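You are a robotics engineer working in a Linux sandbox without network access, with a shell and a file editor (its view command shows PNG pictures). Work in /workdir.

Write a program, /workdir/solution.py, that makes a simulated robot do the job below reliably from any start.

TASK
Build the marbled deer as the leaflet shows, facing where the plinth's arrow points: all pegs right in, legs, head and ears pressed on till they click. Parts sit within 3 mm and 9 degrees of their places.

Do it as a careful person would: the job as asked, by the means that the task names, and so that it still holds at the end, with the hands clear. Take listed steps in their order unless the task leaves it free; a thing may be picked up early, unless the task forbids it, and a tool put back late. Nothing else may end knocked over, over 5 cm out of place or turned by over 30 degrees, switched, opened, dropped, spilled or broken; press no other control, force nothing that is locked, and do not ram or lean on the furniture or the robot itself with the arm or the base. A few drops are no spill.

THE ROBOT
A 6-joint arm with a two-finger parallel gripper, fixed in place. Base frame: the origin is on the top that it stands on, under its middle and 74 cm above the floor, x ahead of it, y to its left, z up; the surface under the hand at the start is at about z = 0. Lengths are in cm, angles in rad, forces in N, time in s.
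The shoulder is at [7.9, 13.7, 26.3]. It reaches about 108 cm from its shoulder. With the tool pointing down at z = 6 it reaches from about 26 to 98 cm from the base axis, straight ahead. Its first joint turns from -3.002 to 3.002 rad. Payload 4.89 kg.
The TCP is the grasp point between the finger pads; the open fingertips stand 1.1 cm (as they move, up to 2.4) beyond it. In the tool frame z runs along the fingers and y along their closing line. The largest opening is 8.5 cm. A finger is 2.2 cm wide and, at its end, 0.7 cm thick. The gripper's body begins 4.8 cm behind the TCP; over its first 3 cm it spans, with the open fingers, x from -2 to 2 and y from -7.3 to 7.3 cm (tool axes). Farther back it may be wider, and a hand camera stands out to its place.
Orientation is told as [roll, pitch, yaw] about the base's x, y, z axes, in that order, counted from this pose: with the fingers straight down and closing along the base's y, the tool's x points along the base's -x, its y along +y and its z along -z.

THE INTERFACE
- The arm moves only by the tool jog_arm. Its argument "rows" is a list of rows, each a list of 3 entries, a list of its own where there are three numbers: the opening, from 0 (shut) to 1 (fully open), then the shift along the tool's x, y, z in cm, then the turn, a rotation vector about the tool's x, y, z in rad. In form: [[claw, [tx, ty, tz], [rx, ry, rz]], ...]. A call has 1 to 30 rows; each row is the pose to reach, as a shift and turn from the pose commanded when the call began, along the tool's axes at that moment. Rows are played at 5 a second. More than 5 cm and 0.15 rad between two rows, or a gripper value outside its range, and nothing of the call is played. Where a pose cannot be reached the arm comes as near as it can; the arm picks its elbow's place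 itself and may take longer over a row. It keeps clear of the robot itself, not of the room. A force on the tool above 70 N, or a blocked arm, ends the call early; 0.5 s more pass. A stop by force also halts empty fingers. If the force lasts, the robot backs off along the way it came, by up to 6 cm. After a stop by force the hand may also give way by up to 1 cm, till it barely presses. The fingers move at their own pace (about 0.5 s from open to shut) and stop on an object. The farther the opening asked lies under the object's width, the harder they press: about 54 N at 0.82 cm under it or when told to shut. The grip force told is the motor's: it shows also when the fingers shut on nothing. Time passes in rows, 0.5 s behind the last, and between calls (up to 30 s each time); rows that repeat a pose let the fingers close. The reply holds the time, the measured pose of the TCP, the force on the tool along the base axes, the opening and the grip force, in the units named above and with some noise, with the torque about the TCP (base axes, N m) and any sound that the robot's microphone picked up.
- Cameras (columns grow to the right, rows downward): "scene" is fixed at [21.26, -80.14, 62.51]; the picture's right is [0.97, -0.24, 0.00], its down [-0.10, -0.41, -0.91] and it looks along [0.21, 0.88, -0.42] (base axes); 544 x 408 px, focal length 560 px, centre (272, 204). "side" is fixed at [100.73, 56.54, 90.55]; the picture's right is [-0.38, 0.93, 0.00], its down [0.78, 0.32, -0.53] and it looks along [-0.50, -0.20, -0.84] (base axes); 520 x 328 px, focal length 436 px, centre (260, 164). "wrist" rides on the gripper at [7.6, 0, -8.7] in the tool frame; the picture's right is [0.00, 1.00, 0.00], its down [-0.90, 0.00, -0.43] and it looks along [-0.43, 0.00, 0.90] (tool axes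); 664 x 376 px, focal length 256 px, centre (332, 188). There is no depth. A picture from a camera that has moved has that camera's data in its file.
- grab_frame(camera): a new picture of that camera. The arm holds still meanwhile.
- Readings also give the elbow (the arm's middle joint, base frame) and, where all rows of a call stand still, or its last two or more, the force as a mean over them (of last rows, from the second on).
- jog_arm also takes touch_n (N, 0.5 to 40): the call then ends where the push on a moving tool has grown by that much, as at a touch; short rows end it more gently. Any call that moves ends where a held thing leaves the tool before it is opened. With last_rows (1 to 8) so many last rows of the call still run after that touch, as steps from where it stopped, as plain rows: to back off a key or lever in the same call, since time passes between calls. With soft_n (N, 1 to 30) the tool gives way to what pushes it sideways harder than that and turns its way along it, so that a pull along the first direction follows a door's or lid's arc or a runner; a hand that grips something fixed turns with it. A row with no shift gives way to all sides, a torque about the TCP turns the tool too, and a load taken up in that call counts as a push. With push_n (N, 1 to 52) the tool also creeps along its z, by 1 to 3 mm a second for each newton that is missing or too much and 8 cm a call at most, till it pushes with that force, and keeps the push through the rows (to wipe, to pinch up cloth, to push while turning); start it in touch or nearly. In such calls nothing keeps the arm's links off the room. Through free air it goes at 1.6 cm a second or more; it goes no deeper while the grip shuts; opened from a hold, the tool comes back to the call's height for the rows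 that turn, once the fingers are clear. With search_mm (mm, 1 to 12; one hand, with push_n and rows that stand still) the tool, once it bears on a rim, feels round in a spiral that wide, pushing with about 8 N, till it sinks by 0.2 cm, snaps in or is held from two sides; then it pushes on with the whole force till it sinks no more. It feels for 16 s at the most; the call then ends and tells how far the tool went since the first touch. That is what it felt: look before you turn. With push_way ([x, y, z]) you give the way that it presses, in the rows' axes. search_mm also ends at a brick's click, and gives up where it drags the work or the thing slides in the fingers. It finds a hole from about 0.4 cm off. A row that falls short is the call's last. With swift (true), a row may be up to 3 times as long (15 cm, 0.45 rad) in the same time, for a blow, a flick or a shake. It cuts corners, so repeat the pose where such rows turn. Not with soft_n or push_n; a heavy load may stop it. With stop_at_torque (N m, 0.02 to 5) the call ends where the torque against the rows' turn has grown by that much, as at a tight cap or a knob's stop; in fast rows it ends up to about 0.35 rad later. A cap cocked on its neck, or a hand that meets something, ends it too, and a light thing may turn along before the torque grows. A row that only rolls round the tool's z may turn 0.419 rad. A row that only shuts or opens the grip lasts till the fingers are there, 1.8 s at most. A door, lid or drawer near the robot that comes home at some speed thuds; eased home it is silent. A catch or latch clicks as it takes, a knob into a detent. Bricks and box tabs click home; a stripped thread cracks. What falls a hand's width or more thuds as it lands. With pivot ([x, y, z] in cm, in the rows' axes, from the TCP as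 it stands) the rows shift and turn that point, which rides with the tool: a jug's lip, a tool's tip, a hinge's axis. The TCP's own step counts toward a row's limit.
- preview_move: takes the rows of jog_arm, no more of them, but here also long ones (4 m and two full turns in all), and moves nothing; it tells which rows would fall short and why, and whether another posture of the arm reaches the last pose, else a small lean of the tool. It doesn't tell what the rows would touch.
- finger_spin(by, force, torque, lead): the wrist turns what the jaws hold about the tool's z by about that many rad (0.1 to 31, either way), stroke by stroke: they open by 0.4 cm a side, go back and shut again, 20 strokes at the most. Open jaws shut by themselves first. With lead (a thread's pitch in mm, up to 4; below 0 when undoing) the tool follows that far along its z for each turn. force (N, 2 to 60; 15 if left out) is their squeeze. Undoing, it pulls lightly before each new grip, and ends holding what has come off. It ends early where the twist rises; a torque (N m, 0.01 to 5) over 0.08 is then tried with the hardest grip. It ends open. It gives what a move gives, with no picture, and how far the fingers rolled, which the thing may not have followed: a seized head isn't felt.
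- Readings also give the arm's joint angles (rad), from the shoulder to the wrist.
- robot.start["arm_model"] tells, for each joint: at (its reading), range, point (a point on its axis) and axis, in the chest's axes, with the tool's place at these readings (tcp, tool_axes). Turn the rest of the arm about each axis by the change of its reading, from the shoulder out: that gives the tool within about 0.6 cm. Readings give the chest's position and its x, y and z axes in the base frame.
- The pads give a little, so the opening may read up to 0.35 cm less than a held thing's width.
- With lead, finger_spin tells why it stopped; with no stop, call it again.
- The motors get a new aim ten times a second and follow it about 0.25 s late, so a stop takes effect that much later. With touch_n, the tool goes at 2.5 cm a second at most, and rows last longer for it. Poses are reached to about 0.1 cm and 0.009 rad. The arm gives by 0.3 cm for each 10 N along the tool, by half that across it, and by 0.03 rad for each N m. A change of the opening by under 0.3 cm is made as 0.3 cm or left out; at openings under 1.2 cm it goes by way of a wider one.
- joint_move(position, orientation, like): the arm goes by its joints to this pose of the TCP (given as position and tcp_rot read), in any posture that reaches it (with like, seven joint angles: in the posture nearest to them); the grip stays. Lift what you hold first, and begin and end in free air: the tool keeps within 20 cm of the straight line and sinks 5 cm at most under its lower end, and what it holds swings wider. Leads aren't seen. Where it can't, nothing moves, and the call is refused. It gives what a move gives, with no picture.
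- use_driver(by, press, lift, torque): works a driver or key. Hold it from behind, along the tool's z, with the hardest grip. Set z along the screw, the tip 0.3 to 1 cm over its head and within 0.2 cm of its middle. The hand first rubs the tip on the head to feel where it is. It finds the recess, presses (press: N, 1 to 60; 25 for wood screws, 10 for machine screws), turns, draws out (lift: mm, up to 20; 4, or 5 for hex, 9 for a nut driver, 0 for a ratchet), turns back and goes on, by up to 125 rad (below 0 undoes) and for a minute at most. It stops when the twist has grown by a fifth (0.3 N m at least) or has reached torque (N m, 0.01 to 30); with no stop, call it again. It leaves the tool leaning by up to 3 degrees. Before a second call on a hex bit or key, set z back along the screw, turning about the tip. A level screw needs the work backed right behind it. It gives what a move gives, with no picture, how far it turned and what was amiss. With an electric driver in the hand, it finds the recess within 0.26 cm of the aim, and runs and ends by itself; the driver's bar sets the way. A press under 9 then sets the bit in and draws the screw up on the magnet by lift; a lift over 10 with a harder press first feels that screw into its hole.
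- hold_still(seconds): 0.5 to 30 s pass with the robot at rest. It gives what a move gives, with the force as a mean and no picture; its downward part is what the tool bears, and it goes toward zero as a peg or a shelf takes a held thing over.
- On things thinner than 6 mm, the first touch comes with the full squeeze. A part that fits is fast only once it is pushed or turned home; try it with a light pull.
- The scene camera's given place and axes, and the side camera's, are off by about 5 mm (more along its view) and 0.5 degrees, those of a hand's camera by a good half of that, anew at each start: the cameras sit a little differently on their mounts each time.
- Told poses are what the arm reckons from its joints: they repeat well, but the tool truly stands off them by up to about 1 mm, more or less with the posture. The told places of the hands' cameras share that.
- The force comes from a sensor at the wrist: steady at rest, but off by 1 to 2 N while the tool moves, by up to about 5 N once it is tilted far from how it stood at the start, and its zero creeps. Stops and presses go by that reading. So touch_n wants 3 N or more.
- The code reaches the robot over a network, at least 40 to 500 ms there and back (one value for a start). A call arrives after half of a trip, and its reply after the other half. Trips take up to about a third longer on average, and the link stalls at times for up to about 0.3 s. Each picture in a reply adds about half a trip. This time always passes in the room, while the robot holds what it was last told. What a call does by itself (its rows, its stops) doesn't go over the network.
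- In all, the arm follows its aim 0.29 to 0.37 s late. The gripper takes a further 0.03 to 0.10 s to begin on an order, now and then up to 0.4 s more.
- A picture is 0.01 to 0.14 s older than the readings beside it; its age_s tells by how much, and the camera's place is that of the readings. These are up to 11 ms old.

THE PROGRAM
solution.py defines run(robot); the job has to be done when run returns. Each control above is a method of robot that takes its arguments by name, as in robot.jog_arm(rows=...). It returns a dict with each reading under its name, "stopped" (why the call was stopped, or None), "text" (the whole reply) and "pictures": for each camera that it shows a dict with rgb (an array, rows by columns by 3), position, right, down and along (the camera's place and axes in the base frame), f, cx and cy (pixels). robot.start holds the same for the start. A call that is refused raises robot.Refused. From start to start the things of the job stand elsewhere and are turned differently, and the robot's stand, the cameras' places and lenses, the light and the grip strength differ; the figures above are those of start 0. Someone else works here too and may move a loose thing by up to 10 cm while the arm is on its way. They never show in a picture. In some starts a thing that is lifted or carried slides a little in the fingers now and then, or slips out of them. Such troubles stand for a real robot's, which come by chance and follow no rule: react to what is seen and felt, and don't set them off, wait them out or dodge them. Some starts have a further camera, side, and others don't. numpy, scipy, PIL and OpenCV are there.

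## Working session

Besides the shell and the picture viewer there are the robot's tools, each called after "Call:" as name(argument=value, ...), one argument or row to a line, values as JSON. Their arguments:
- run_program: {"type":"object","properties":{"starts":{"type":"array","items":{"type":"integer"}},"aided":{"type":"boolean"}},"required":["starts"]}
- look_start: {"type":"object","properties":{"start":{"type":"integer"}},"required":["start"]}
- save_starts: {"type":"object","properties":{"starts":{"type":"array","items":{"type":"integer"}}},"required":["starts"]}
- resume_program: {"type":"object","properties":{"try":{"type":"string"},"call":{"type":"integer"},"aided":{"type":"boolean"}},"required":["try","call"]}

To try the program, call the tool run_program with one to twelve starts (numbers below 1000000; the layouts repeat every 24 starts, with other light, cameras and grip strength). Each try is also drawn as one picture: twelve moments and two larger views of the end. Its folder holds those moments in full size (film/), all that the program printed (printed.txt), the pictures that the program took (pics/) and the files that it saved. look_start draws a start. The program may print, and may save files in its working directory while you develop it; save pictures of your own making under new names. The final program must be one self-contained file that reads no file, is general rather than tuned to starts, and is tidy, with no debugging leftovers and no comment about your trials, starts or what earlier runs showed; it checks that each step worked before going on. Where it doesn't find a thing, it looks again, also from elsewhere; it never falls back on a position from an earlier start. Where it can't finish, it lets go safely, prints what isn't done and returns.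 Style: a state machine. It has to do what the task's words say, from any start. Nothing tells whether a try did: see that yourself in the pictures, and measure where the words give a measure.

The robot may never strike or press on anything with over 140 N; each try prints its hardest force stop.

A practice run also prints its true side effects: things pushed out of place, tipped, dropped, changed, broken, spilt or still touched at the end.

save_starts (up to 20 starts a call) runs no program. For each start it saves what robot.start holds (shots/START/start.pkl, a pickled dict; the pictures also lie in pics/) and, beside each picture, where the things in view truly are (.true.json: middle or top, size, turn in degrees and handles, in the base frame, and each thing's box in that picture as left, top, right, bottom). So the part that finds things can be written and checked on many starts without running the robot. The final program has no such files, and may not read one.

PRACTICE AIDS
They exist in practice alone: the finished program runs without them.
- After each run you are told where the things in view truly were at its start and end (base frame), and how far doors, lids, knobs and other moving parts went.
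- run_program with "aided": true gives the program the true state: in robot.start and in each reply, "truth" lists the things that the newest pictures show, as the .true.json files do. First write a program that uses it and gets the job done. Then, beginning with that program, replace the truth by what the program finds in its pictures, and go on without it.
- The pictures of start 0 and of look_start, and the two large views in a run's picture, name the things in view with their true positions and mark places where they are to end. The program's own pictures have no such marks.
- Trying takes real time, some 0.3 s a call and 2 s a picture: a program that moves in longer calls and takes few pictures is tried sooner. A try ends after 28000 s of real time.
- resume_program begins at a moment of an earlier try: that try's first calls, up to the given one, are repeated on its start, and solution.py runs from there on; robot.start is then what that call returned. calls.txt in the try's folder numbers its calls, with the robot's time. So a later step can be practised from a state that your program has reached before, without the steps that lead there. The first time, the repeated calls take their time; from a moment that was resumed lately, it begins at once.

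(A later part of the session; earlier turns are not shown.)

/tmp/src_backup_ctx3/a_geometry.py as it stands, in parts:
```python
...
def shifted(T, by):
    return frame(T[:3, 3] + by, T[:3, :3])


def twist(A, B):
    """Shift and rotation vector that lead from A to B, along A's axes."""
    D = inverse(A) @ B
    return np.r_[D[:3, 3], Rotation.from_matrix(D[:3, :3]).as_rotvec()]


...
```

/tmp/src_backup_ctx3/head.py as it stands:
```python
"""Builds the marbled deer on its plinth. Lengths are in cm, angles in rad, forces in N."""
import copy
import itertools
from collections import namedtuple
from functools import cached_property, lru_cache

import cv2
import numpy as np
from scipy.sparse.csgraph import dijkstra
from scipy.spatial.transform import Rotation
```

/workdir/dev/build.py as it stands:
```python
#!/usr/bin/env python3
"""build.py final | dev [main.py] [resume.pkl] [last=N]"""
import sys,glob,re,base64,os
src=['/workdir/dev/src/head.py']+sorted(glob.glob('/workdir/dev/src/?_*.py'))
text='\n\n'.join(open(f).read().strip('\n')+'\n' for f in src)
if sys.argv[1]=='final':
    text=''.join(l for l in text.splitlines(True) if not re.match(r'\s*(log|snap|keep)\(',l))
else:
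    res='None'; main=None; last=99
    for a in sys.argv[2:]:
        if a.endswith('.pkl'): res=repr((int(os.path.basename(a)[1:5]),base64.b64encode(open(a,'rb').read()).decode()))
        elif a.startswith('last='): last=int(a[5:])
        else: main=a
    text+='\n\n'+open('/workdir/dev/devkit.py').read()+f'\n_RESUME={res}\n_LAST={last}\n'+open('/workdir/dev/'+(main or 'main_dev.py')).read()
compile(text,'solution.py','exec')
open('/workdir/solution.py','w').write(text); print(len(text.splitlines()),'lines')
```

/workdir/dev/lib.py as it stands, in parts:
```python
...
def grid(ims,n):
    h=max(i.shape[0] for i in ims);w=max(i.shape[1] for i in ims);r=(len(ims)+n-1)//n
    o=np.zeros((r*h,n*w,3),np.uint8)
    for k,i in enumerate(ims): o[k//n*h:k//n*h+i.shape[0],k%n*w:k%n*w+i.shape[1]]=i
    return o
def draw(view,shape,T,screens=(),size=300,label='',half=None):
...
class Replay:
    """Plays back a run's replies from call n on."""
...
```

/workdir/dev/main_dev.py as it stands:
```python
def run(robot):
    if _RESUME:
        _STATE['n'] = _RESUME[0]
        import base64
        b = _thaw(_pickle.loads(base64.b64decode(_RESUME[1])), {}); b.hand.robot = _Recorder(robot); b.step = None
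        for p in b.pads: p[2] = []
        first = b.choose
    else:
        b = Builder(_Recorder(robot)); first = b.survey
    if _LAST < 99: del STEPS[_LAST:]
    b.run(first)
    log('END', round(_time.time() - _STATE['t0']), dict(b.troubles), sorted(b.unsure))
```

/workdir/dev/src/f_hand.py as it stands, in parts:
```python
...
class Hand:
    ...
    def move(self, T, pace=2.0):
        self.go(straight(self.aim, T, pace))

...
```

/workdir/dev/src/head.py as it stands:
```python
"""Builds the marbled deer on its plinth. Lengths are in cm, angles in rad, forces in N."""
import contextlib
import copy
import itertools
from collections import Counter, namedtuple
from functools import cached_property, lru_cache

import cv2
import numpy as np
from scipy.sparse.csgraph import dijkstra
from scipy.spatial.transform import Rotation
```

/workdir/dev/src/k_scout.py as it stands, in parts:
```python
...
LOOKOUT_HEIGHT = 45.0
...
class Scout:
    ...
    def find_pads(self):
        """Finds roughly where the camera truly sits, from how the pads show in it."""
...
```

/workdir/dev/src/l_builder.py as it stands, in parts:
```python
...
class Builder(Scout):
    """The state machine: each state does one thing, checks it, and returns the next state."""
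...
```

```bash
cd /workdir; python3 dev/build.py dev
```

```text
2311 lines
```

Call:
run_program(
  starts=[49,51],
)

```text
start 49: the program ran to its end; ended at 1659 s after 647 calls; force stops 0; side effects: none; picture: runs/018_start49/film.png
truly, at the start (base frame, cm): deer plinth middle [22.4, 62.4, 1.6], turned 90.0 degrees; deer body middle [19.4, 49.3, 4.6], turned 74.0 degrees; bell collar middle [28.0, 28.4, 0.6], turned -9.0 degrees; deer antler middle [15.9, 82.3, 4.3], turned 91.0 degrees; deer arm middle [41.5, 74.5, 2.7], turned -78.0 degrees; deer antler middle [15.8, 86.8, 4.3], turned -89.0 degrees; deer arm middle [33.0, 85.3, 2.7], turned -46.0 degrees; deer muzzle middle [40.7, 65.5, 1.3], turned -9.0 degrees; deer tail middle [8.7, 51.1, 1.0], turned -121.0 degrees; deer leg middle [34.6, 54.7, 1.6], turned -30.0 degrees; deer leg middle [34.2, 44.4, 1.6], turned -94.0 degrees; deer head middle [16.7, 29.3, 3.4], turned -168.0 degrees; deer ear middle [11.8, 67.3, 0.5], turned -86.0 degrees; leaflet middle [-8.6, 60.5, 13.3], turned 82.0 degrees; parts block middle [19.1, 84.6, 1.2], turned 91.0 degrees
truly, at the end (base frame, cm): deer plinth middle [22.4, 62.4, 1.6], turned 90.0 degrees; deer body middle [22.5, 62.5, 10.6], turned 90.0 degrees; bell collar middle [22.9, 62.5, 13.2], turned 90.0 degrees; deer antler middle [15.9, 82.3, 4.3], turned 91.0 degrees; deer arm middle [22.5, 66.9, 8.9], turned 89.0 degrees; deer antler middle [15.8, 86.8, 4.3], turned -89.0 degrees; deer arm middle [22.5, 58.0, 8.9], turned -91.0 degrees; deer muzzle middle [40.7, 65.5, 1.3], turned -9.0 degrees; deer tail middle [19.2, 62.5, 8.1], turned 88.0 degrees; deer leg middle [22.9, 64.5, 4.5], turned 92.0 degrees; deer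 leg middle [22.9, 60.3, 4.5], turned 92.0 degrees; deer head middle [22.5, 62.5, 16.9], turned 90.0 degrees; deer ear middle [11.8, 67.3, 0.5], turned -86.0 degrees; deer ear middle [-5.7, 94.8, 0.5], turned 37.0 degrees; leaflet middle [-8.6, 60.5, 13.3], turned 82.0 degrees; parts block middle [19.1, 84.6, 1.2], turned 91.0 degrees
tail: the tail sits so in the fingers that they would be in the way
left ear: the fingers did not close on the left ear as they should
left ear: the fingers did not close on the left ear as they should
left ear: the left ear can't be grasped as it lies
left ear: the left ear can't be grasped as it lies
left ear: the left ear can't be grasped as it lies
left ear: the left ear can't be grasped as it lies
left ear: the left ear can't be grasped as it lies
left ear: the left ear can't be grasped as it lies
left ear: the left ear can't be grasped as it lies
left ear: the left ear can't be grasped as it lies
left ear: the left ear can't be grasped as it lies
left ear: the left ear can't be grasped as it lies
Not done: left ear, right ear, left antler, right antler, muzzle

start 51: the program ran to its end; ended at 1594 s after 710 calls; force stops 0; side effects: none; picture: runs/018_start51/film.png
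truly, at the start (base frame, cm): deer plinth middle [17.9, 54.7, 1.6], turned 73.0 degrees; deer body middle [20.0, 30.5, 4.6], turned -86.0 degrees; bell collar middle [7.6, 42.3, 0.6], turned 92.0 degrees; deer antler middle [9.0, 78.8, 4.3], turned 84.0 degrees; deer arm middle [5.0, 63.5, 2.7], turned -69.0 degrees; deer antler middle [9.5, 83.4, 4.3], turned -96.0 degrees; deer arm middle [26.6, 76.7, 2.7], turned -119.0 degrees; deer muzzle middle [-8.6, 79.4, 1.3], turned -81.0 degrees; deer tail middle [39.4, 61.9, 1.0], turned 59.0 degrees; deer leg middle [31.9, 53.8, 1.6], turned -127.0 degrees; deer leg middle [39.5, 44.1, 1.6], turned -25.0 degrees; deer head middle [7.3, 31.2, 3.4], turned 115.0 degrees; deer ear middle [5.8, 74.5, 0.5], turned -149.0 degrees; deer ear middle [-0.4, 88.0, 0.5], turned 132.0 degrees; leaflet middle [-14.0, 51.7, 13.3], turned 92.0 degrees
truly, at the end (base frame, cm): deer plinth middle [17.9, 54.8, 1.6], turned 73.0 degrees; deer body middle [18.0, 54.7, 10.6], turned 72.0 degrees; bell collar middle [18.4, 54.6, 13.2], turned 71.0 degrees; deer antler middle [9.0, 78.8, 4.3], turned 84.0 degrees; deer arm middle [19.2, 59.0, 8.9], turned 73.0 degrees; deer antler middle [9.5, 83.4, 4.3], turned -96.0 degrees; deer arm middle [16.6, 50.5, 8.9], turned -108.0 degrees; deer muzzle middle [-8.6, 79.4, 1.3], turned -81.0 degrees; deer tail middle [14.8, 55.8, 8.1], turned 72.0 degrees; deer leg middle [19.0, 56.6, 4.5], turned 73.0 degrees; deer leg middle [17.8, 52.6, 4.5], turned 74.0 degrees; deer head middle [17.9, 54.8, 17.0], turned 70.0 degrees; deer ear middle [5.8, 74.5, 0.5], turned -149.0 degrees; deer ear middle [19.3, 58.9, 21.1], turned 70.0 degrees; parts block middle [12.5, 80.8, 1.2], turned 84.0 degrees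; leaflet middle [-14.0, 51.7, 13.3], turned 92.0 degrees
survey: the plinth and the leaflet can't be made out
tail: the tail sits so in the fingers that they would be in the way
collar: the collar can't be grasped as it lies
left ear: the left ear can't be grasped as it lies
right ear: the right ear can't be grasped as it lies
right ear: the right ear can't be grasped as it lies
right ear: the right ear can't be grasped as it lies
right ear: the right ear can't be grasped as it lies
right ear: the right ear can't be grasped as it lies
right ear: the right ear can't be grasped as it lies
right ear: the right ear can't be grasped as it lies
right ear: the right ear can't be grasped as it lies
right ear: the right ear can't be grasped as it lies
right ear: the right ear can't be grasped as it lies
right ear: the right ear can't be grasped as it lies
right ear: the right ear can't be grasped as it lies
Not done: right ear, left antler, right antler, muzzle
```

```bash
cd /workdir; cut -c1-190 runs/018_start49/log.txt | head -150
```

```text
[16] disc [22.  63.   1.2] 2.293
[27] plinth 0.566 [22.421 62.533  0.187] leaflet 0.922 3.899
[33] leaflet 0.868 5.516 wall 0.344 [16.272  0.125]
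[43] camera [ 0.057  0.097  0.322 -0.004  0.001 -0.004] plinth 0.883 [22.421 62.466 -0.1  ]
[43] spot wood [19. 82.  2.] [('block', 0.78, 1.0), ('block', 0.52, 1.0)]
[43] spot pink [19. 50.  4.] [('body', 0.85, 1.0), ('body', 0.7, 1.0)]
[47] spot pink [17. 30.  4.] [('head', 0.91, -1.0), ('head', 0.85, 1.0)]
[47] spot teal [28. 29.  1.] [('collar', 0.74, 1.0), ('collar', 0.68, 1.0)]
[47] spot gold [16. 87.  5.] [('antler', 0.7, 1.0), ('antler', 0.5, 1.0)]
[47] spot gold [16. 82.  5.] [('antler', 0.7, 1.0), ('antler', 0.67, 1.0)]
[47] spot blue [34. 55.  2.] [('leg', 0.84, -0.1), ('arm', 0.37, 0.5)]
[47] spot blue [12. 67.  1.] [('right ear', 0.88, 0.1), ('left ear', 0.6, -0.1)]
[50] spot blue [34. 45.  2.] [('leg', 0.88, -0.1), ('leg', 0.62, -0.1)]
[52] spot blue [34. 85.  2.] [('arm', 0.82, 1.0), ('arm', 0.64, 1.0)]
[57] spot blue [42. 74.  2.] [('arm', 0.84, 1.0), ('arm', 0.66, 1.0)]
[60] spot blue [-4. 29.  2.] [('left ear', 0.3, -0.4), ('left ear', 0.26, 0.4)]
[67] spot blue [-4. 94.  2.] [('left ear', 0.96, 0.1), ('right ear', 0.69, -0.2)]
[67] spot white [ 9. 51.  2.] [('tail', 0.87, 1.0), ('tail', 0.82, 0.0)]
[67] spot white [41. 65.  2.] [('muzzle', 0.81, 1.0), ('muzzle', 0.8, -1.0)]
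[76] camera [ 0.074  0.084  0.344 -0.005  0.    -0.006] plinth 0.884 [22.435 62.463 -0.08 ]
[76] ===== left leg 174
[80] inspect leg 0.834 [ 1.   -0.   -0.07  1.73] [('leg', 0.41, -0.0)]
[82] grasp 1.8 width 4.026 line [0. 1. 0.] along [-0.8  0.  -0.6] lean 0.766
[83] before grip 0.909 164.0 [ 0.035 -0.029 -0.014]
[87] gripped -0.106
[89] in hand 0.933 [-0.059  0.019  0.011  0.022  0.01   0.   ]
[95] in hand 0.864 [-0.017 -0.007  0.021 -0.02  -0.007  0.02 ]
[95] deer 0.911 433.0 [ 0.031  0.016 -0.016 -0.    -0.002 -0.002]
[98] in hand 0.88 [ 0.021  0.019 -0.038 -0.017 -0.     0.005]
[98] deer 0.918 609.0 [ 0.024  0.017 -0.005  0.    -0.003 -0.003]
[103] touch 4 1.498 [-2.857  0.197  1.216]
[106] touch 6 1.478 [ 0.01   0.429 -0.161]
[109] touch 8 0.198 [-2.825  0.129  1.967]
[110] push 20 0.138
[111]    !  ['heard: snap']
[111] push 30 0.008
[118] CHECK left leg 0.914 325.0 [ 0.035  0.011  0.006  0.    -0.002 -0.016] deer 0.92
[118] ===== right leg 250
[122] inspect leg 0.935 [ 1.   -0.01 -0.08  1.73] [('leg', 0.67, -0.1)]
[123] grasp 2.8 width 4.026 line [0. 1. 0.] along [-0.8  0.  -0.6] lean 0.774
[124] before grip 0.938 158.0 [ 0.022 -0.058 -0.064]
[128] gripped -0.146
[130] in hand 0.916 [-0.062  0.001  0.018  0.001  0.002  0.015]
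[136] in hand 0.941 [ 0.02  -0.007 -0.015 -0.021  0.     0.02 ]
[136] deer 0.946 110.0 [ 0.013  0.031 -0.008  0.    -0.     0.001]
[139] in hand 0.94 [ 0.047  0.019 -0.05  -0.005  0.005 -0.003]
[139] deer 0.931 209.0 [ 0.016  0.011 -0.058  0.001 -0.002  0.   ]
[143] touch 4 1.545 [-1.559 -0.418  1.604]
[146] touch 6 0.455 [-2.777  0.127  1.634]
[149] touch 8 0.355 [-0.1   -0.049  0.3  ]
[152] touch 10 0.325 [-0.13  -0.048  0.29 ]
[153]    !  ['heard: snap']
[153] push 20 0.085
[159] CHECK right leg 0.932 311.0 [-0.01   0.024  0.01   0.003  0.005  0.003] deer 0.943
[159] ===== body 320
[163] inspect body 0.881 [ 0.    0.    1.   -0.04] [('body', 0.88, 1.0)]
[166] inspect body 0.896 [ 0.    0.01  1.   -0.05] [('body', 0.84, 1.0)]
[169] grasp 0.0 width 1.21 line [1. 0. 0.] along [ 0. -0. -1.] lean 0.005
[170] before grip 0.971 173.0 [-0.008  0.011  0.   ]
[175] gripped -0.01
[177] in hand 0.955 [-0.034  0.002  0.05  -0.002 -0.004 -0.009]
[182] in hand 0.894 [-0.002 -0.001  0.004 -0.002 -0.005 -0.028]
[182] deer 0.961 716.0 [ 0.007 -0.017 -0.03  -0.001 -0.004  0.   ]
[185] in hand 0.989 [-0.005  0.001  0.004  0.002  0.006  0.022]
[185] deer 0.967 902.0 [ 0.007 -0.019 -0.04  -0.001 -0.004  0.   ]
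[190] touch 4 1.195 [0.216 1.01  0.468]
[193] touch 6 -0.015 [0.717 0.106 5.258]
[199] CHECK body 0.946 393.0 [-0.054  0.038  0.045 -0.002 -0.    -0.011] deer 0.983
[199] ===== left arm 386
[203] inspect arm 0.848 [-0.   -0.    1.   -0.08] [('arm', 0.53, 1.0)]
[205] grasp 0.0 width 2.586 line [0. 1. 0.] along [ 0.  0. -1.] lean 0.001
[206] before grip 0.871 113.0 [-0.051  0.019 -0.001]
[211] gripped -0.066
[213] in hand 0.905 [-0.065  0.034  0.007  0.009 -0.011  0.003]
[219] in hand 0.939 [ 0.004 -0.001  0.012  0.004 -0.006  0.   ]
[219] deer 0.872 644.0 [ 0.017  0.003 -0.049  0.004 -0.001 -0.001]
[223] in hand 0.868 [-0.015  0.003  0.035 -0.006  0.007 -0.   ]
[223] deer 0.898 1053.0 [ 0.021 -0.005 -0.063  0.003 -0.001 -0.001]
[227] touch 4 -0.037 [ 0.687  0.058 -0.354]
[234] CHECK left arm 0.94 124.0 [-0.068 -0.193 -0.13  -0.012  0.044 -0.027] deer 0.932
[234] ===== right arm 443
[238] inspect arm 0.814 [-0.    0.    1.   -0.08] [('arm', 0.48, 1.0)]
[240] grasp 0.1 width 2.586 line [-0. -1. -0.] along [ 0.  0. -1.] lean 0.002
[241] before grip 0.985 120.0 [-0.021 -0.013  0.003]
[246] gripped -0.066
[248] in hand 0.911 [ 0.087  0.028 -0.052 -0.001 -0.021 -0.003]
[253] in hand 0.872 [ 0.025  0.011 -0.014  0.003 -0.005  0.006]
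[253] deer 0.92 156.0 [-0.026 -0.018 -0.003  0.001  0.     0.   ]
[256] in hand 0.846 [ 0.033 -0.003 -0.023  0.001 -0.002 -0.002]
[256] deer 0.95 263.0 [ 0.029 -0.014 -0.034  0.001 -0.002  0.001]
[260] touch 4 1.514 [-0.517 -0.375  0.1  ]
[263] touch 6 0.074 [-0.243 -0.812  0.09 ]
[269] CHECK right arm 0.824 180.0 [-0.112  0.079 -0.145  0.014  0.072 -0.041] deer 0.923
[269] ===== tail 505
[273] inspect tail 0.846 [-0.  -0.   1.  -0.1] [('tail', 0.75, -0.9)]
[275] grasp 1.2 width 2.208 line [-1. -0. -0.] along [ 0. -0. -1.] lean 0.0
[276] before grip 0.968 92.0 [ 0.021 -0.013  0.002]
[281] gripped -0.048
[283] in hand 0.824 [-0.033  0.006 -0.015  0.001 -0.059 -0.001]
[290] in hand 0.918 [ 0.021  0.006  0.053 -0.016  0.053  0.002]
[290] deer 0.866 975.0 [ 0.043  0.006 -0.067  0.006  0.004  0.001]
[293] in hand 0.651 [-0.095  0.013  0.036  0.006  0.403  0.008]
[293] deer 0.787 1550.0 [ 0.081 -0.005 -0.033  0.005 -0.     0.001]
[293] TROUBLE aim the tail sits so in the fingers that they would be in the way
[305] spot white [34. 40.  2.] [('tail', 0.87, 1.0), ('tail', 0.87, -1.0)]
[309] inspect tail 0.912 [-0.    0.    1.   -0.08] [('tail', 0.86, -1.0)]
[311] grasp 1.2 width 2.208 line [1. 0. 0.] along [ 0. -0. -1.] lean 0.0
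[312] before grip 0.946 88.0 [-0.015  0.031  0.001]
[316] gripped -0.048
[318] in hand 0.842 [-0.05   0.019  0.023  0.002 -0.009 -0.005]
[323] in hand 0.879 [ 0.039 -0.    -0.014  0.003 -0.01   0.004]
[323] deer 0.934 225.0 [ 0.028  0.006 -0.017 -0.     0.003 -0.001]
[327] in hand 0.855 [ 0.03   0.008 -0.026 -0.005 -0.013  0.001]
[327] deer 0.931 349.0 [ 0.02   0.001 -0.031 -0.001  0.003 -0.001]
[331] touch 4 -0.108 [0.381 0.409 0.61 ]
[337] CHECK tail 0.976 119.0 [ 0.068 -0.065 -0.184 -0.034 -0.001 -0.035] deer 0.894
[337] ===== collar 622
[341] inspect collar 0.688 [ 0.  0.  1. -0.] [('collar', 0.59, 1.0)]
[344] inspect collar 0.656 [0.   0.   1.   0.04] [('collar', 0.55, 1.0)]
[348] inspect collar 0.681 [0.   0.   1.   0.03] [('collar', 0.56, 1.0)]
[353] inspect collar 0.691 [-0.    0.    1.    0.04] [('collar', 0.55, 1.0)]
[354] grasp 1.8 width 4.98 line [-1. -0. -0.] along [ 0. -0. -1.] lean 0.004
[355] before grip 0.769 182.0 [ 0.037 -0.01  -0.005]
[359] gripped 0.02
[361] in hand 0.738 [-0.03   0.02   0.022 -0.005 -0.006  0.002]
[367] in hand 0.742 [-0.008  0.014  0.014  0.007 -0.005 -0.006]
[367] deer 0.849 891.0 [ 0.003  0.075 -0.043  0.01   0.005  0.01 ]
[370] in hand 0.796 [-0.005 -0.002  0.001 -0.002  0.007  0.001]
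[370] deer 0.832 1348.0 [ 0.012  0.07  -0.041  0.011  0.005  0.011]
[375] touch 4 -0.171 [-0.047  0.479 -0.076]
[381] CHECK collar 0.885 247.0 [ 0.071  0.045 -0.123  0.002  0.001  0.   ] deer 0.797
[381] ===== head 704
[385] inspect head 0.817 [ 0.    0.    1.   -0.01] [('head', 0.78, 1.0)]
[387] inspect head 0.835 [ 0.    0.    1.   -0.04] [('head', 0.77, 1.0)]
[389] grasp 0.0 width 5.795 line [-0. -1. -0.] along [ 0.  0. -1.] lean 0.004
[390] before grip 0.914 424.0 [0.041 0.006 0.012]
[395] gripped -0.155
[397] in hand 0.887 [ 0.008  0.045  0.065  0.001  0.001 -0.005]
[403] in hand 0.864 [ 0.01   0.013 -0.006 -0.005  0.001  0.004]
[403] deer 0.871 881.0 [-0.007  0.022 -0.03   0.004  0.006  0.006]
[407] in hand 0.85 [-0.007 -0.003  0.001  0.002 -0.001 -0.001]
[407] deer 0.867 1192.0 [-0.017  0.027 -0.023  0.004  0.008  0.006]
[412] touch 4 1.241 [-0.485 -0.495  1.02 ]
[415] touch 6 1.121 [-0.978 -0.251  1.957]
[418] touch 8 0.961 [-0.078 -0.282 -0.889]
[421] touch 10 0.581 [-1.616 -0.191  1.395]
[423] touch None 0.581 [-1.377 -0.151  1.696]
[426] touch 12 0.551 [-1.737 -0.129  1.764]
[428] push 20 0.401
[429]    !  ['heard: snap']
```

View /workdir/runs/018_start49/film.png

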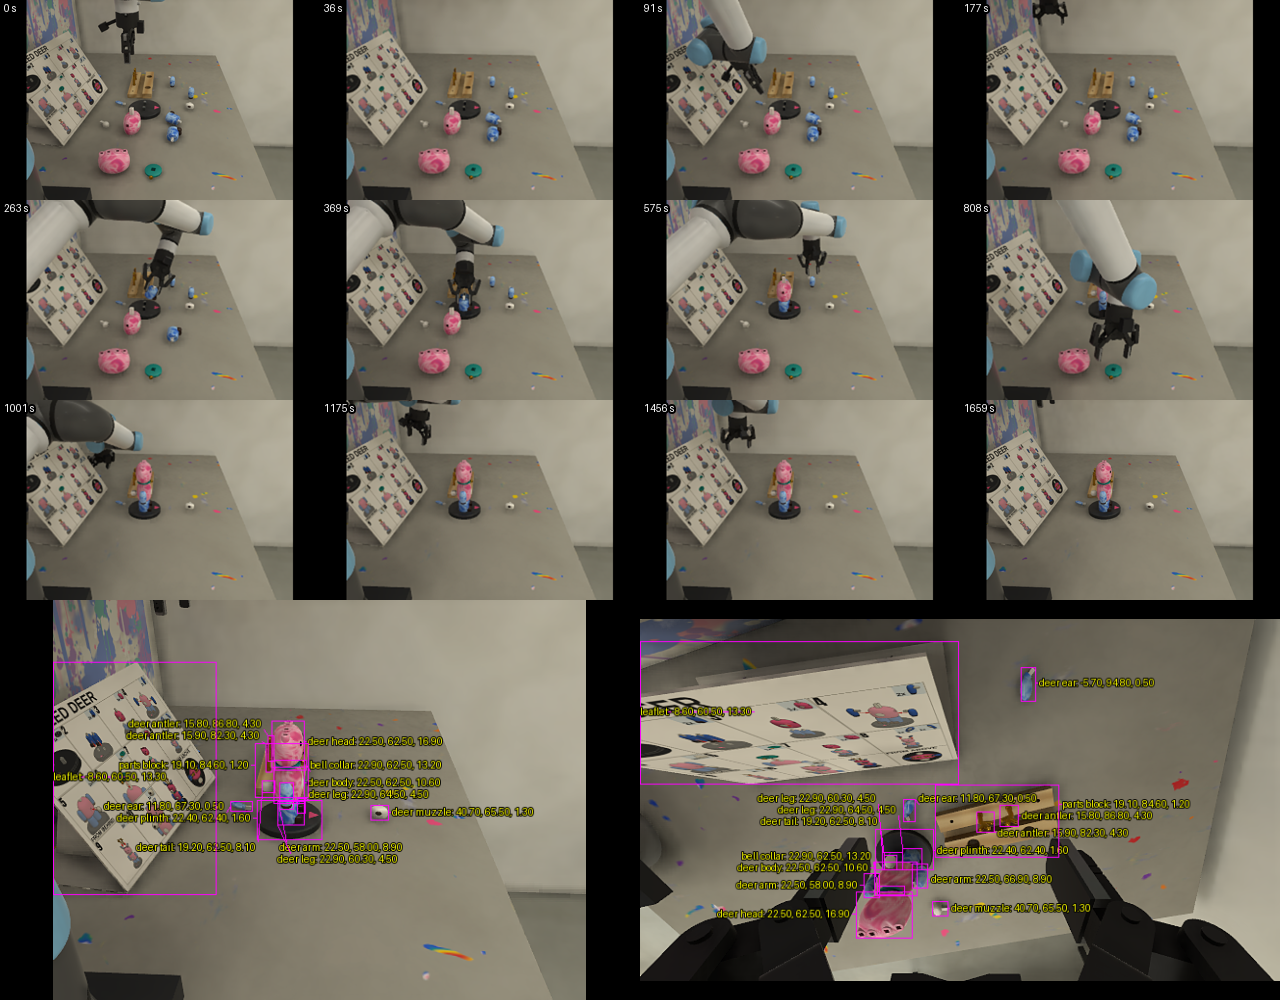

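```bash
cd /workdir; cut -c1-170 runs/018_start49/log.txt | sed -n 151,185p; echo; grep -n -v -E "in hand|deer 0|touch|gripped|before grip|\] deer" runs/018_start51/log.txt | cut -c1-170 | head -90
```

```text
[429] push 30 -0.069
[435] CHECK head 0.837 740.0 [ 0.039 -0.041 -0.002  0.    -0.004  0.011] deer 0.853
[435] ===== left ear 817
[441] inspect left ear 0.958 [-0.2   0.97  0.09  0.62] [('right ear', 0.68, -0.2)]
[441] stopover 7.023 17.425 [-0.2   0.97  0.09  0.8 ]
[443] grasp 7.0 width 2.086 line [ 0.7  0.2 -0.7] along [-0.1 -0.9 -0.4] lean 0.419
[444] before grip 0.98 107.0 [-0.011  0.    -0.029]
[449] gripped -0.766
[449] TROUBLE pick the fingers did not close on the left ear as they should
[460] gone antler
[462] spot gold [13. 80.  2.] [('antler', 0.79, 1.0), ('antler', 0.57, 1.0)]
[467] inspect left ear 0.957 [-0.2   0.98  0.09  0.6 ] [('right ear', 0.67, -0.2)]
[467] stopover 8.137 18.548 [-0.2   0.98  0.09  0.8 ]
[469] grasp 8.1 width 2.086 line [-0.7 -0.2  0.7] along [-0.1 -0.9 -0.4] lean 0.42
[470] before grip 0.989 87.0 [-0.009  0.003 -0.015]
[475] gripped -0.926
[475] TROUBLE pick the fingers did not close on the left ear as they should
[485] gone left ear
[487] spot gold [18. 98.  1.] [('antler', 0.06, -0.9), ('antler', 0.06, -0.1)]
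[487] spot blue [-5. 94.  1.] [('left ear', 0.94, 0.1), ('right ear', 0.69, -0.2)]
[493] inspect left ear 0.944 [-0.22  0.97  0.09  0.62] [('right ear', 0.68, -0.2)]
[493] stopover inf inf False
[493] TROUBLE plan the left ear can't be grasped as it lies
[501] gone antler
[503] spot gold [23. 91.  1.] [('antler', 0.14, -0.0), ('antler', 0.08, 0.0)]
[503] spot gold [15. 82.  4.] [('antler', 0.15, 0.1), ('antler', 0.15, -0.7)]
[505] spot gold [18. 82.  6.] [('antler', 0.76, 1.0), ('antler', 0.76, 1.0)]
[510] inspect left ear 0.959 [-0.19  0.98  0.09  0.6 ] [('right ear', 0.68, -0.2)]
[510] stopover inf inf False
[510] TROUBLE plan the left ear can't be grasped as it lies
[518] gone antler
[520] spot gold [23. 91.  2.] [('antler', 0.09, 0.3), ('antler', 0.08, -0.0)]
[520] spot gold [15. 82.  4.] [('antler', 0.2, -0.9), ('antler', 0.15, 0.7)]
[522] spot gold [18. 82.  6.] [('antler', 0.78, 1.0), ('antler', 0.78, 1.0)]
[527] inspect left ear 0.956 [-0.2   0.98  0.09  0.57] [('right ear', 0.68, -0.2)]

1:[16] disc [18.  54.   1.2] 1.153
2:[27] plinth 0.142 [18.831 56.602 -0.087] leaflet 0.23 0.191
3:[27] TROUBLE survey the plinth and the leaflet can't be made out
4:[43] disc [17.  55.   1.2] 1.976
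5:[54] plinth 0.69 [17.26  54.826  0.196] leaflet 0.83 2.935
6:[60] leaflet 0.761 4.236 wall 0.247 [15.157 -0.075]
7:[70] camera [-0.335  0.09  -0.126 -0.002  0.003 -0.004] plinth 0.932 [17.842 54.711 -0.168]
8:[70] spot wood [13. 78.  2.] [('block', 0.21, 1.0), ('block', 0.17, 1.0)]
9:[76] spot wood [15. 92.  2.] [('block', 0.21, 1.0), ('block', 0.1, 1.0)]
10:[76] spot wood [13. 80.  2.] [('block', 0.74, 1.0), ('block', 0.28, 1.0)]
11:[76] spot pink [20. 32.  4.] [('body', 0.87, 1.0), ('body', 0.87, 1.0)]
12:[81] spot pink [ 8. 32.  4.] [('head', 0.85, 1.0), ('head', 0.84, 1.0)]
13:[81] spot teal [ 7. 42.  1.] [('collar', 0.75, 1.0), ('collar', 0.75, -1.0)]
14:[81] spot gold [ 9. 79.  5.] [('antler', 0.7, 1.0), ('antler', 0.7, 1.0)]
15:[81] spot gold [10. 84.  5.] [('antler', 0.7, 1.0), ('antler', 0.69, 1.0)]
16:[81] spot blue [ 5. 63.  2.] [('arm', 0.88, 1.0), ('arm', 0.61, 1.0)]
17:[81] spot blue [32. 55.  2.] [('leg', 0.92, -0.1), ('leg', 0.65, -0.1)]
18:[81] spot blue [26. 76.  2.] [('arm', 0.84, 1.0), ('arm', 0.59, 1.0)]
19:[83] spot blue [ 0. 88.  2.] [('left ear', 0.93, 0.1), ('right ear', 0.68, -0.3)]
20:[85] spot blue [38. 44.  2.] [('leg', 0.87, -0.0), ('leg', 0.61, -0.0)]
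21:[85] spot blue [ 5. 75.  1.] [('right ear', 0.7, -0.0), ('right ear', 0.57, 0.4)]
22:[85] spot white [39. 62.  1.] [('tail', 0.77, 1.0), ('tail', 0.57, -0.0)]
23:[87] spot white [-9. 79.  2.] [('muzzle', 0.84, 1.0), ('muzzle', 0.84, 1.0)]
24:[97] camera [-0.308  0.059 -0.135 -0.003  0.002 -0.003] plinth 0.925 [17.841 54.712 -0.141]
25:[97] ===== left leg 206
26:[101] inspect leg 0.901 [ 1.   -0.02 -0.07  1.69] [('leg', 0.62, -0.1)]
27:[102] grasp 2.0 width 4.026 line [0. 1. 0.] along [-0.9  0.  -0.5] lean 0.598
37:[127] push 20 0.231
38:[128]    !  ['heard: snap']
39:[128] push 30 0.141
41:[135] ===== right leg 272
42:[139] inspect leg 0.915 [ 1.   -0.01 -0.08  1.68] [('leg', 0.62, -0.1)]
43:[141] grasp 2.9 width 4.026 line [0. 1. 0.] along [-0.8  0.  -0.6] lean 0.775
52:[164]    !  ['heard: snap']
53:[164] push 20 -0.006
55:[171] ===== body 328
56:[175] inspect body 0.822 [ 0.   -0.    1.   -0.08] [('body', 0.82, 1.0)]
57:[179] inspect body 0.875 [ 0.    0.    1.   -0.09] [('body', 0.78, 1.0)]
58:[182] grasp 0.0 width 1.21 line [0. 1. 0.] along [ 0.  0. -1.] lean 0.002
71:[218] ===== left arm 404
72:[222] inspect arm 0.869 [-0.   -0.    1.   -0.19] [('arm', 0.55, 1.0)]
73:[224] grasp 0.0 width 2.586 line [0. 1. 0.] along [ 0.  0. -1.] lean 0.004
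83:[253] ===== right arm 459
84:[257] inspect arm 0.897 [ 0.    0.    1.   -0.09] [('arm', 0.52, 1.0)]
85:[258] grasp 0.0 width 2.586 line [-0. -1. -0.] along [ 0.  0. -1.] lean 0.001
96:[289] ===== tail 513
97:[293] inspect tail 0.891 [ 0.   -0.    1.   -0.19] [('tail', 0.54, -0.0)]
98:[295] grasp 1.2 width 2.208 line [-1. -0. -0.] along [ 0. -0. -1.] lean 0.0
106:[312] TROUBLE aim the tail sits so in the fingers that they would be in the way
107:[326] spot white [40. 40.  1.] [('tail', 0.77, 1.0), ('tail', 0.73, -1.0)]
108:[330] inspect tail 0.831 [-0.   -0.    1.   -0.14] [('tail', 0.45, -0.1)]
109:[331] grasp 1.2 width 2.208 line [1. 0. 0.] along [ 0. -0. -1.] lean 0.001
119:[359] ===== collar 625
120:[363] inspect collar 0.781 [ 0.    0.    1.   -0.04] [('collar', 0.68, 1.0)]
121:[363] stopover inf inf False
122:[363] TROUBLE plan the collar can't be grasped as it lies
123:[374] inspect collar 0.769 [0.   0.   1.   0.01] [('collar', 0.67, 1.0)]
124:[376] grasp 1.9 width 4.98 line [-1. -0. -0.] along [ 0. -0. -1.] lean 0.001
134:[405] ===== head 693
135:[409] inspect head 0.84 [ 0.   -0.    1.   -0.08] [('head', 0.84, 1.0)]
136:[413] inspect head 0.833 [-0.    0.    1.   -0.08] [('head', 0.8, 1.0)]
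137:[416] inspect head 0.843 [-0.    0.    1.   -0.08] [('head', 0.82, 1.0)]
138:[421] inspect head 0.834 [-0.    0.    1.   -0.08] [('head', 0.81, 1.0)]
139:[422] grasp 0.0 width 5.795 line [0. 1. 0.] along [ 0.  0. -1.] lean 0.002
153:[458] push 20 0.607
154:[459]    !  ['heard: snap']
155:[459] push 30 0.087
157:[465] ===== left ear 810
158:[469] inspect left ear 0.906 [-0.25  0.96  0.11  0.47] [('right ear', 0.57, -0.2)]
159:[469] stopover inf inf False
160:[469] TROUBLE plan the left ear can't be grasped as it lies
161:[481] inspect left ear 0.937 [-0.22  0.97  0.09  0.53] [('right ear', 0.59, 0.1)]
162:[481] stopover inf 16.294 [-0.22  0.97  0.09  0.83]
163:[482] grasp 2.7 width 2.086 line [ 0.7  0.2 -0.7] along [ 0.2 -1.   0. ] lean 0.11
168:[503] inspect left ear 0.879 [-0.2   0.98  0.08  0.5 ] [('right ear', 0.54, -0.2)]
169:[505] grasp 4.9 width 2.086 line [-0.7 -0.2  0.7] along [-0.2 -0.9 -0.5] lean 0.592
179:[532]    !  ['heard: snap']
180:[532] push 20 -0.331
182:[538] ===== right ear 913
183:[544] inspect right ear 0.882 [0.13 0.99 0.05 0.49] [('right ear', 0.45, -0.1)]
184:[544] stopover inf inf False
185:[544] TROUBLE plan the right ear can't be grasped as it lies
186:[559] inspect right ear 0.866 [0.14 0.99 0.06 0.47] [('right ear', 0.42, -0.1)]
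187:[559] stopover inf inf False
188:[559] TROUBLE plan the right ear can't be grasped as it lies
189:[574] inspect right ear 0.875 [0.13 0.99 0.05 0.46] [('right ear', 0.46, -0.1)]
190:[574] stopover inf inf False
191:[574] TROUBLE plan the right ear can't be grasped as it lies
192:[589] inspect right ear 0.89 [0.14 0.99 0.05 0.47] [('right ear', 0.38, -0.1)]
193:[589] stopover inf inf False
```

```bash
cd /workdir; cat dev/lib.py dev/sheet.py; ls runs/018_start49 | grep -v jpg | head -30
```

```text
import glob,pickle,sys,os,inspect,time
import types
for f in ['head']+sorted(os.path.basename(x)[:-3] for x in glob.glob('/workdir/dev/src/?_*.py')):
    p=f'/workdir/dev/src/{f}.py'; exec(compile(open(p).read(),p,'exec'))
np.set_printoptions(precision=3,suppress=True,linewidth=170)
def grid(ims,n):
    h=max(i.shape[0] for i in ims);w=max(i.shape[1] for i in ims);r=(len(ims)+n-1)//n
    o=np.zeros((r*h,n*w,3),np.uint8)
    for k,i in enumerate(ims): o[k//n*h:k//n*h+i.shape[0],k%n*w:k%n*w+i.shape[1]]=i
    return o
def draw(view,shape,T,screens=(),size=300,label='',half=None):
    e=outline(shape,T,view,screens,1.5); o,w=find_edges(view,e,1.)
    P=view.project(carry(T,shape.points)); P=np.clip(P,0,view.size); c=(P.min(0)+P.max(0))/2; h=half or max(np.ptp(P,axis=0).max()/2+8,20); k=size/(2*h)
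    M=np.array([[-k,0,size/2+k*c[0]],[0,-k,size/2+k*c[1]]])
    im=cv2.warpAffine(np.clip(view.rgb*view.grey,0,255).astype(np.uint8)[:,:,::-1].copy(),M,(size,size),flags=cv2.INTER_CUBIC)
    for p,oo,ww in zip(e.pixels@M[:,:2].T+M[:,2],o,w):
        col=(0,255,0) if abs(oo)<.7 and ww>.15 else (0,0,255)
        cv2.circle(im,tuple((p*8).round().astype(int)),5,col,-1,cv2.LINE_AA,3)
    cv2.putText(im,label,(3,12),0,.42,(0,255,255),1)
    return im
exec(compile(open('/workdir/dev/devkit.py').read(),'/workdir/dev/devkit.py','exec'))
def log(*a): print(*[round(float(x),3) if isinstance(x,(float,np.floating)) else x for x in a])
def replies(run):
    d=glob.glob(f'/workdir/runs/{run}*')[0]; out=[]
    with open(d+'/replies.pkl','rb') as f:
        while True:
            try: out.append(pickle.load(f))
            except EOFError: break
    return d,out
thaw=lambda p:_thaw(pickle.load(open(p,'rb')),{})
class Replay:
    """Plays back a run's replies from call n on."""
    class Refused(Exception): pass
    def __init__(s,run,n=0):
        s.d,R=replies(run); s.R={r[0]:r for r in R}; s.n=n; _STATE['n']=n
        s.start=s.full(min(s.R)) if min(s.R)==0 else None
    def full(s,n):
        r=dict(s.R[n][3]); k=n-min(s.R)
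        r['pictures']={c:dict(p,rgb=cv2.imdecode(p['rgb'],1)) for c,p in r['pictures'].items()}
        return r
    def __getattr__(s,name):
        def call(**kw):
            s.n+=1; _STATE['n']=s.n
            if s.n not in s.R or s.R[s.n][1]!=name: raise EOFError(f'replay diverges at {s.n}: {name}')
            return s.full(s.n)
        return call
def resumed(run,label):
    d=glob.glob(f'/workdir/runs/{run}*')[0]; f=sorted(glob.glob(f'{d}/k*{label}*.pkl'))[0]
    b=thaw(f); b.hand.robot=Replay(run,int(os.path.basename(f)[1:5])); return b
os.makedirs('/tmp/rp',exist_ok=True); os.chdir('/tmp/rp')
import json
def shot_truth(s):
    tr={}
    for f in glob.glob(f'/workdir/shots/{s}/pics/*.true.json'):
        for t in json.load(open(f))['things']: tr[t['name']+str(t['centre'])]=t
    return list(tr.values())
def run_views(run):
    """all pictures of a run as (n, camera name, View), and the truth"""
    rp=Replay(run); hand=Hand(rp); out=[]; tr={}; reading=rp.start
    for n in sorted(rp.R):
        r=rp.full(n)
        for t in r.get('truth',[]): tr[t['name']+str(np.round(t['centre']))]=t
        if 'position' in r: reading=r
        for c,p in r['pictures'].items():
            if c=='wrist':
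                H=camera_pose(p)@inverse(hand.told_mount); v=View(p,H,hand.camera,[s.moved(H) for s in finger_screens(min(reading['width'],8.5))]+arm_screens(H)[:-1])
            else: v=View(p,camera_pose(p),Camera(np.eye(4)),arm_screens(tool_pose(reading)))
            v.hand=tool_pose(reading); out.append((n,c,v))
    return out,list(tr.values())
def bgr(v): return np.clip(v.rgb*v.grey,0,255).astype(np.uint8)[:,:,::-1].copy()
def survey_data(run,upto=100):
    """wrist views (calibrated), kept scout, truth"""
    d=glob.glob(f'/workdir/runs/{run}*')[0]; b=thaw(sorted(glob.glob(d+'/k*survey*.pkl'))[0]); rp=Replay(run); V=[]; w=8.5
    for n in sorted(rp.R):
        if n>upto: break
        r=rp.R[n][3]; w=min(r.get('width',w),8.5)
        if 'wrist' in r['pictures'] and n>6:
            p=rp.full(n)['pictures']['wrist']; H=camera_pose(p)@inverse(b.hand.told_mount)
            v=View(p,H,b.hand.camera,[s.moved(H) for s in finger_screens(w)]+arm_screens(H)[:-1]); v.n=n; V.append(v)
    return V,b,pickle.load(open(d+'/truth.pkl','rb'))
def crop(v,place,r,size=200):
    c=v.project(np.array(place,float)); h=r*v.f/((place-v.pose[:3,3])@v.pose[:3,2]); k=size/(2*h)
    return cv2.warpAffine(bgr(v),np.array([[-k,0,size/2+k*c[0]],[0,-k,size/2+k*c[1]]]),(size,size),flags=cv2.INTER_CUBIC)
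#!/usr/bin/env python3
"""sheet.py run [first last] : stacks the snapshots"""
import sys,glob,cv2,numpy as np,os
run=glob.glob(f'/workdir/runs/{sys.argv[1]}*')[0]; a,b=(int(sys.argv[2]),int(sys.argv[3])) if len(sys.argv)>3 else (0,9999)
pat=sys.argv[4].split(',') if len(sys.argv)>4 else ['']
tiles=[]
for f in sorted(glob.glob(run+'/s[0-9]*.jpg')):
    if a<=int(os.path.basename(f)[1:5])<=b and any(p in f for p in pat):
        im=cv2.imread(f); tiles+=[im[:,i:i+280] for i in range(0,im.shape[1],280)]
n=5; tiles=tiles[:20]; o=np.zeros(((len(tiles)+n-1)//n*280,n*280,3),np.uint8)
for k,t in enumerate(tiles): o[k//n*280:k//n*280+280,k%n*280:k%n*280+280]=t
cv2.imwrite('/tmp/sheet.png',o); print(len(tiles))
calls.log
calls.txt
film
film.png
k0076_left_leg.pkl
k0118_right_leg.pkl
k0159_body.pkl
k0199_left_arm.pkl
k0234_right_arm.pkl
k0269_tail.pkl
k0305_tail.pkl
k0337_collar.pkl
k0381_head.pkl
k0435_left_ear.pkl
k0462_left_ear.pkl
k0487_left_ear.pkl
k0505_left_ear.pkl
k0522_left_ear.pkl
k0539_left_ear.pkl
k0556_left_ear.pkl
k0573_left_ear.pkl
k0590_left_ear.pkl
k0607_left_ear.pkl
k0624_left_ear.pkl
k0641_left_ear.pkl
log.txt
pics
printed.txt
replies.pkl
solution.py
```

```bash
cd /workdir; python3 dev/sheet.py 018_start49 283 475 inhand,pregrasp,seat; grep -E "^\[(44[3-9]|47[0-5]|28[4-9]|29[0-3])\]" runs/018_start49/calls.log | cut -c1-220
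```

```text
20
[284] t=665.0 jog_arm 19  p=[11.5, 55.49, 7.49] F=[-0.6, -0.5, -0.8] M=[0.1, -0.13, -0.01] w=2.16 g=54.5  
[285] t=669.7 jog_arm 19  p=[13.58, 60.45, 9.26] F=[0.0, -0.7, 0.0] M=[0.12, -0.03, 0.0] w=2.16 g=54.6  
[286] t=672.2 jog_arm 8  p=[14.49, 62.52, 9.98] F=[-0.3, 0.1, -0.5] M=[0.02, -0.07, 0.0] w=2.16 g=54.6  
[287] t=674.2 jog_arm 5  p=[14.37, 56.97, 13.02] F=[-0.1, 0.1, -0.6] M=[0.01, -0.03, -0.01] w=2.16 g=54.4  
[289] t=677.0 jog_arm 8  p=[14.59, 67.96, 13.0] F=[0.0, -0.4, -0.4] M=[0.09, -0.02, -0.01] w=2.16 g=54.7  
[291] t=679.5 jog_arm 5  p=[14.63, 62.56, 10.07] F=[0.0, -0.4, -0.1] M=[0.09, -0.01, -0.01] w=2.16 g=54.2  
[292] t=680.8 jog_arm 2  p=[16.11, 62.49, 10.03] F=[-0.7, -0.4, -0.3] M=[0.09, -0.14, -0.01] w=2.16 g=54.8  
[443] t=1030.0 jog_arm 23  p=[-2.09, 93.77, 6.32] F=[-0.2, -0.6, 0.7] M=[0.11, -0.13, -0.04] w=3.36 g=0.1  
[445] t=1031.5 jog_arm 1  p=[-2.19, 93.76, 6.34] F=[-1.2, -0.9, 0.8] M=[0.16, -0.27, -0.07] w=3.36 g=0.1  
[446] t=1032.5 jog_arm 1  p=[-2.21, 93.77, 6.36] F=[-1.4, -0.7, 0.3] M=[0.14, -0.26, -0.08] w=3.36 g=0.2  
[447] t=1036.6 jog_arm 16 {'touch_n': 6} p=[-3.71, 94.37, 2.69] F=[-0.9, -1.0, 1.0] M=[0.18, -0.24, -0.07] w=3.36 g=0.0  
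[448] t=1040.0 jog_arm 7  p=[-3.71, 94.47, 2.98] F=[-0.39, -0.62, 3.88] M=[0.23, -0.2, -0.09] w=1.36 g=17.6  
[449] t=1041.2 jog_arm 2  p=[-3.72, 94.45, 2.99] F=[-0.04, -0.11, 6.72] M=[0.24, -0.21, -0.1] w=1.32 g=17.1  
[471] t=1103.0 jog_arm 1  p=[-2.24, 94.17, 6.31] F=[-0.9, -1.5, 0.6] M=[0.23, -0.21, -0.11] w=3.28 g=0.1  
[472] t=1104.2 jog_arm 1  p=[-2.46, 94.2, 6.32] F=[-0.9, -0.8, 0.9] M=[0.14, -0.23, -0.08] w=3.28 g=0.0  
[473] t=1108.4 jog_arm 17 {'touch_n': 6} p=[-4.0, 94.59, 2.71] F=[-1.1, -1.3, 1.1] M=[0.22, -0.26, -0.1] w=3.28 g=0.1  
[474] t=1110.8 jog_arm 7  p=[-3.92, 94.59, 2.94] F=[-0.3, -1.56, 2.78] M=[0.2, -0.09, -0.08] w=1.16 g=7.8  
[475] t=1112.0 jog_arm 2  p=[-3.93, 94.59, 2.94] F=[1.24, -2.89, 6.02] M=[0.18, -0.1, -0.07] w=1.16 g=7.6  
```

View /tmp/sheet.png

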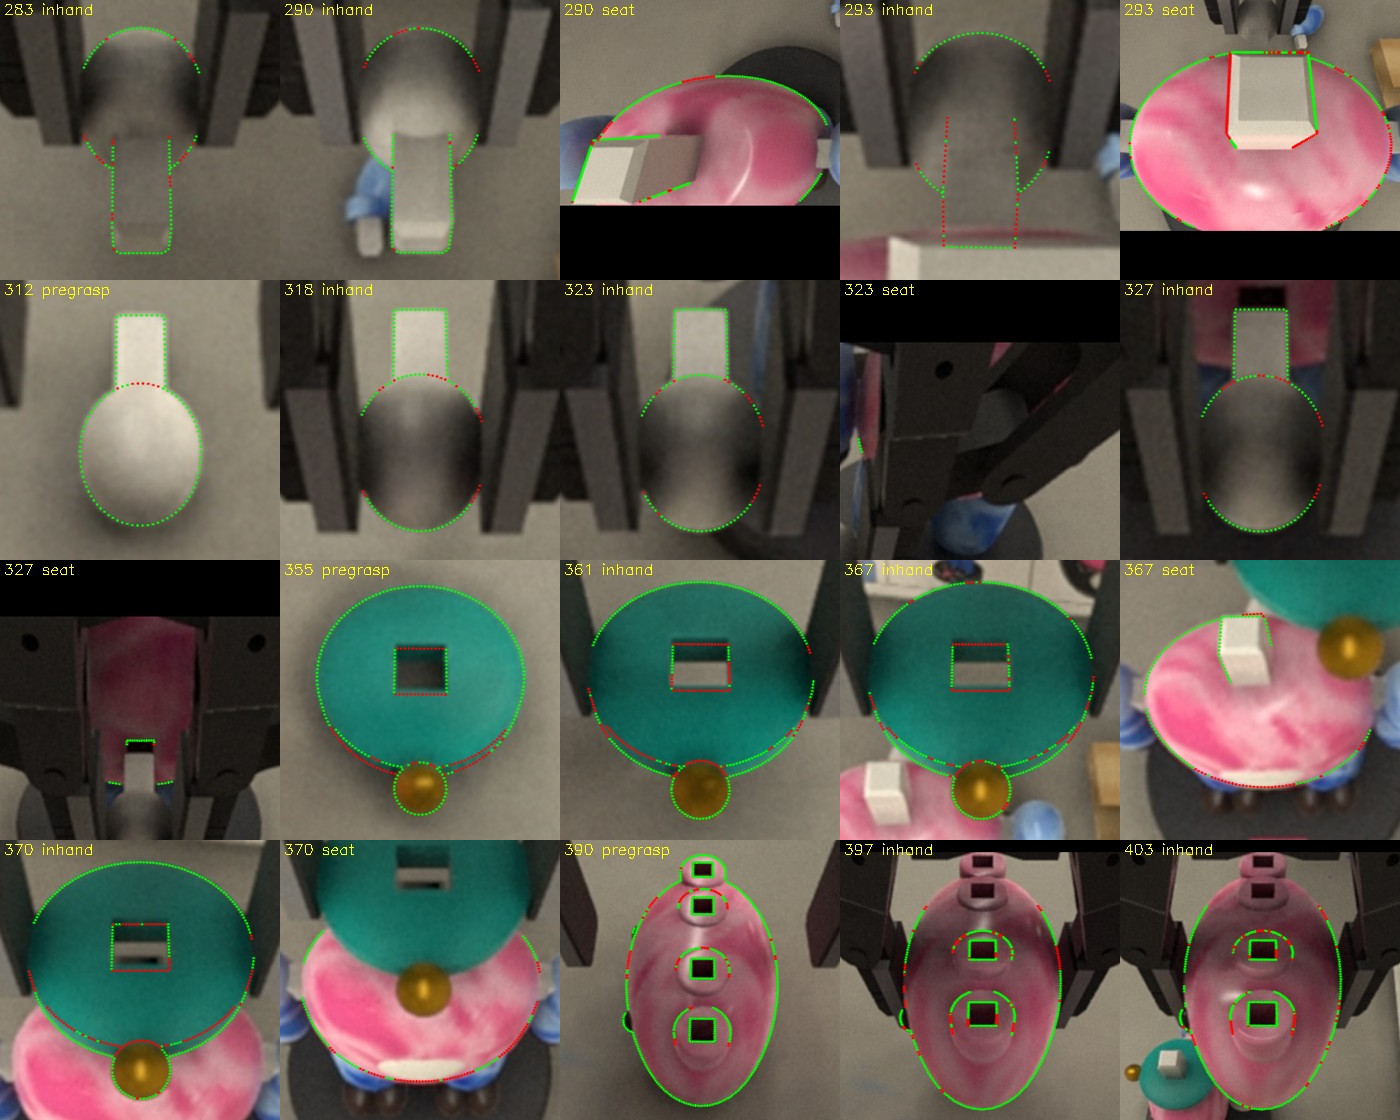

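```bash
cd /workdir; cat > dev/t.py <<'E'
from lib import *
ims=[]
for run in ['018_start51','018_start49']:
    rp=Replay(run); b=Builder(rp); h=b.hand
    h.move(shifted(h.aim, Z * max(LOOKOUT_HEIGHT - h.aim[2, 3], 0)))
    b.find_pads(); print(run, twist(h.told_mount,h.camera.mount))
    for sh,T,vs,_ in b.pads: ims.append(draw(vs[0],sh,T,size=420))
cv2.imwrite('/tmp/a.png',grid(ims,4))
E
cd dev && python3 t.py
```

```text
018_start51 [ 1.055  0.496  0.134  0.031 -0.09   0.029]
018_start49 [ 0.062  0.139  0.327 -0.001 -0.001 -0.004]
```

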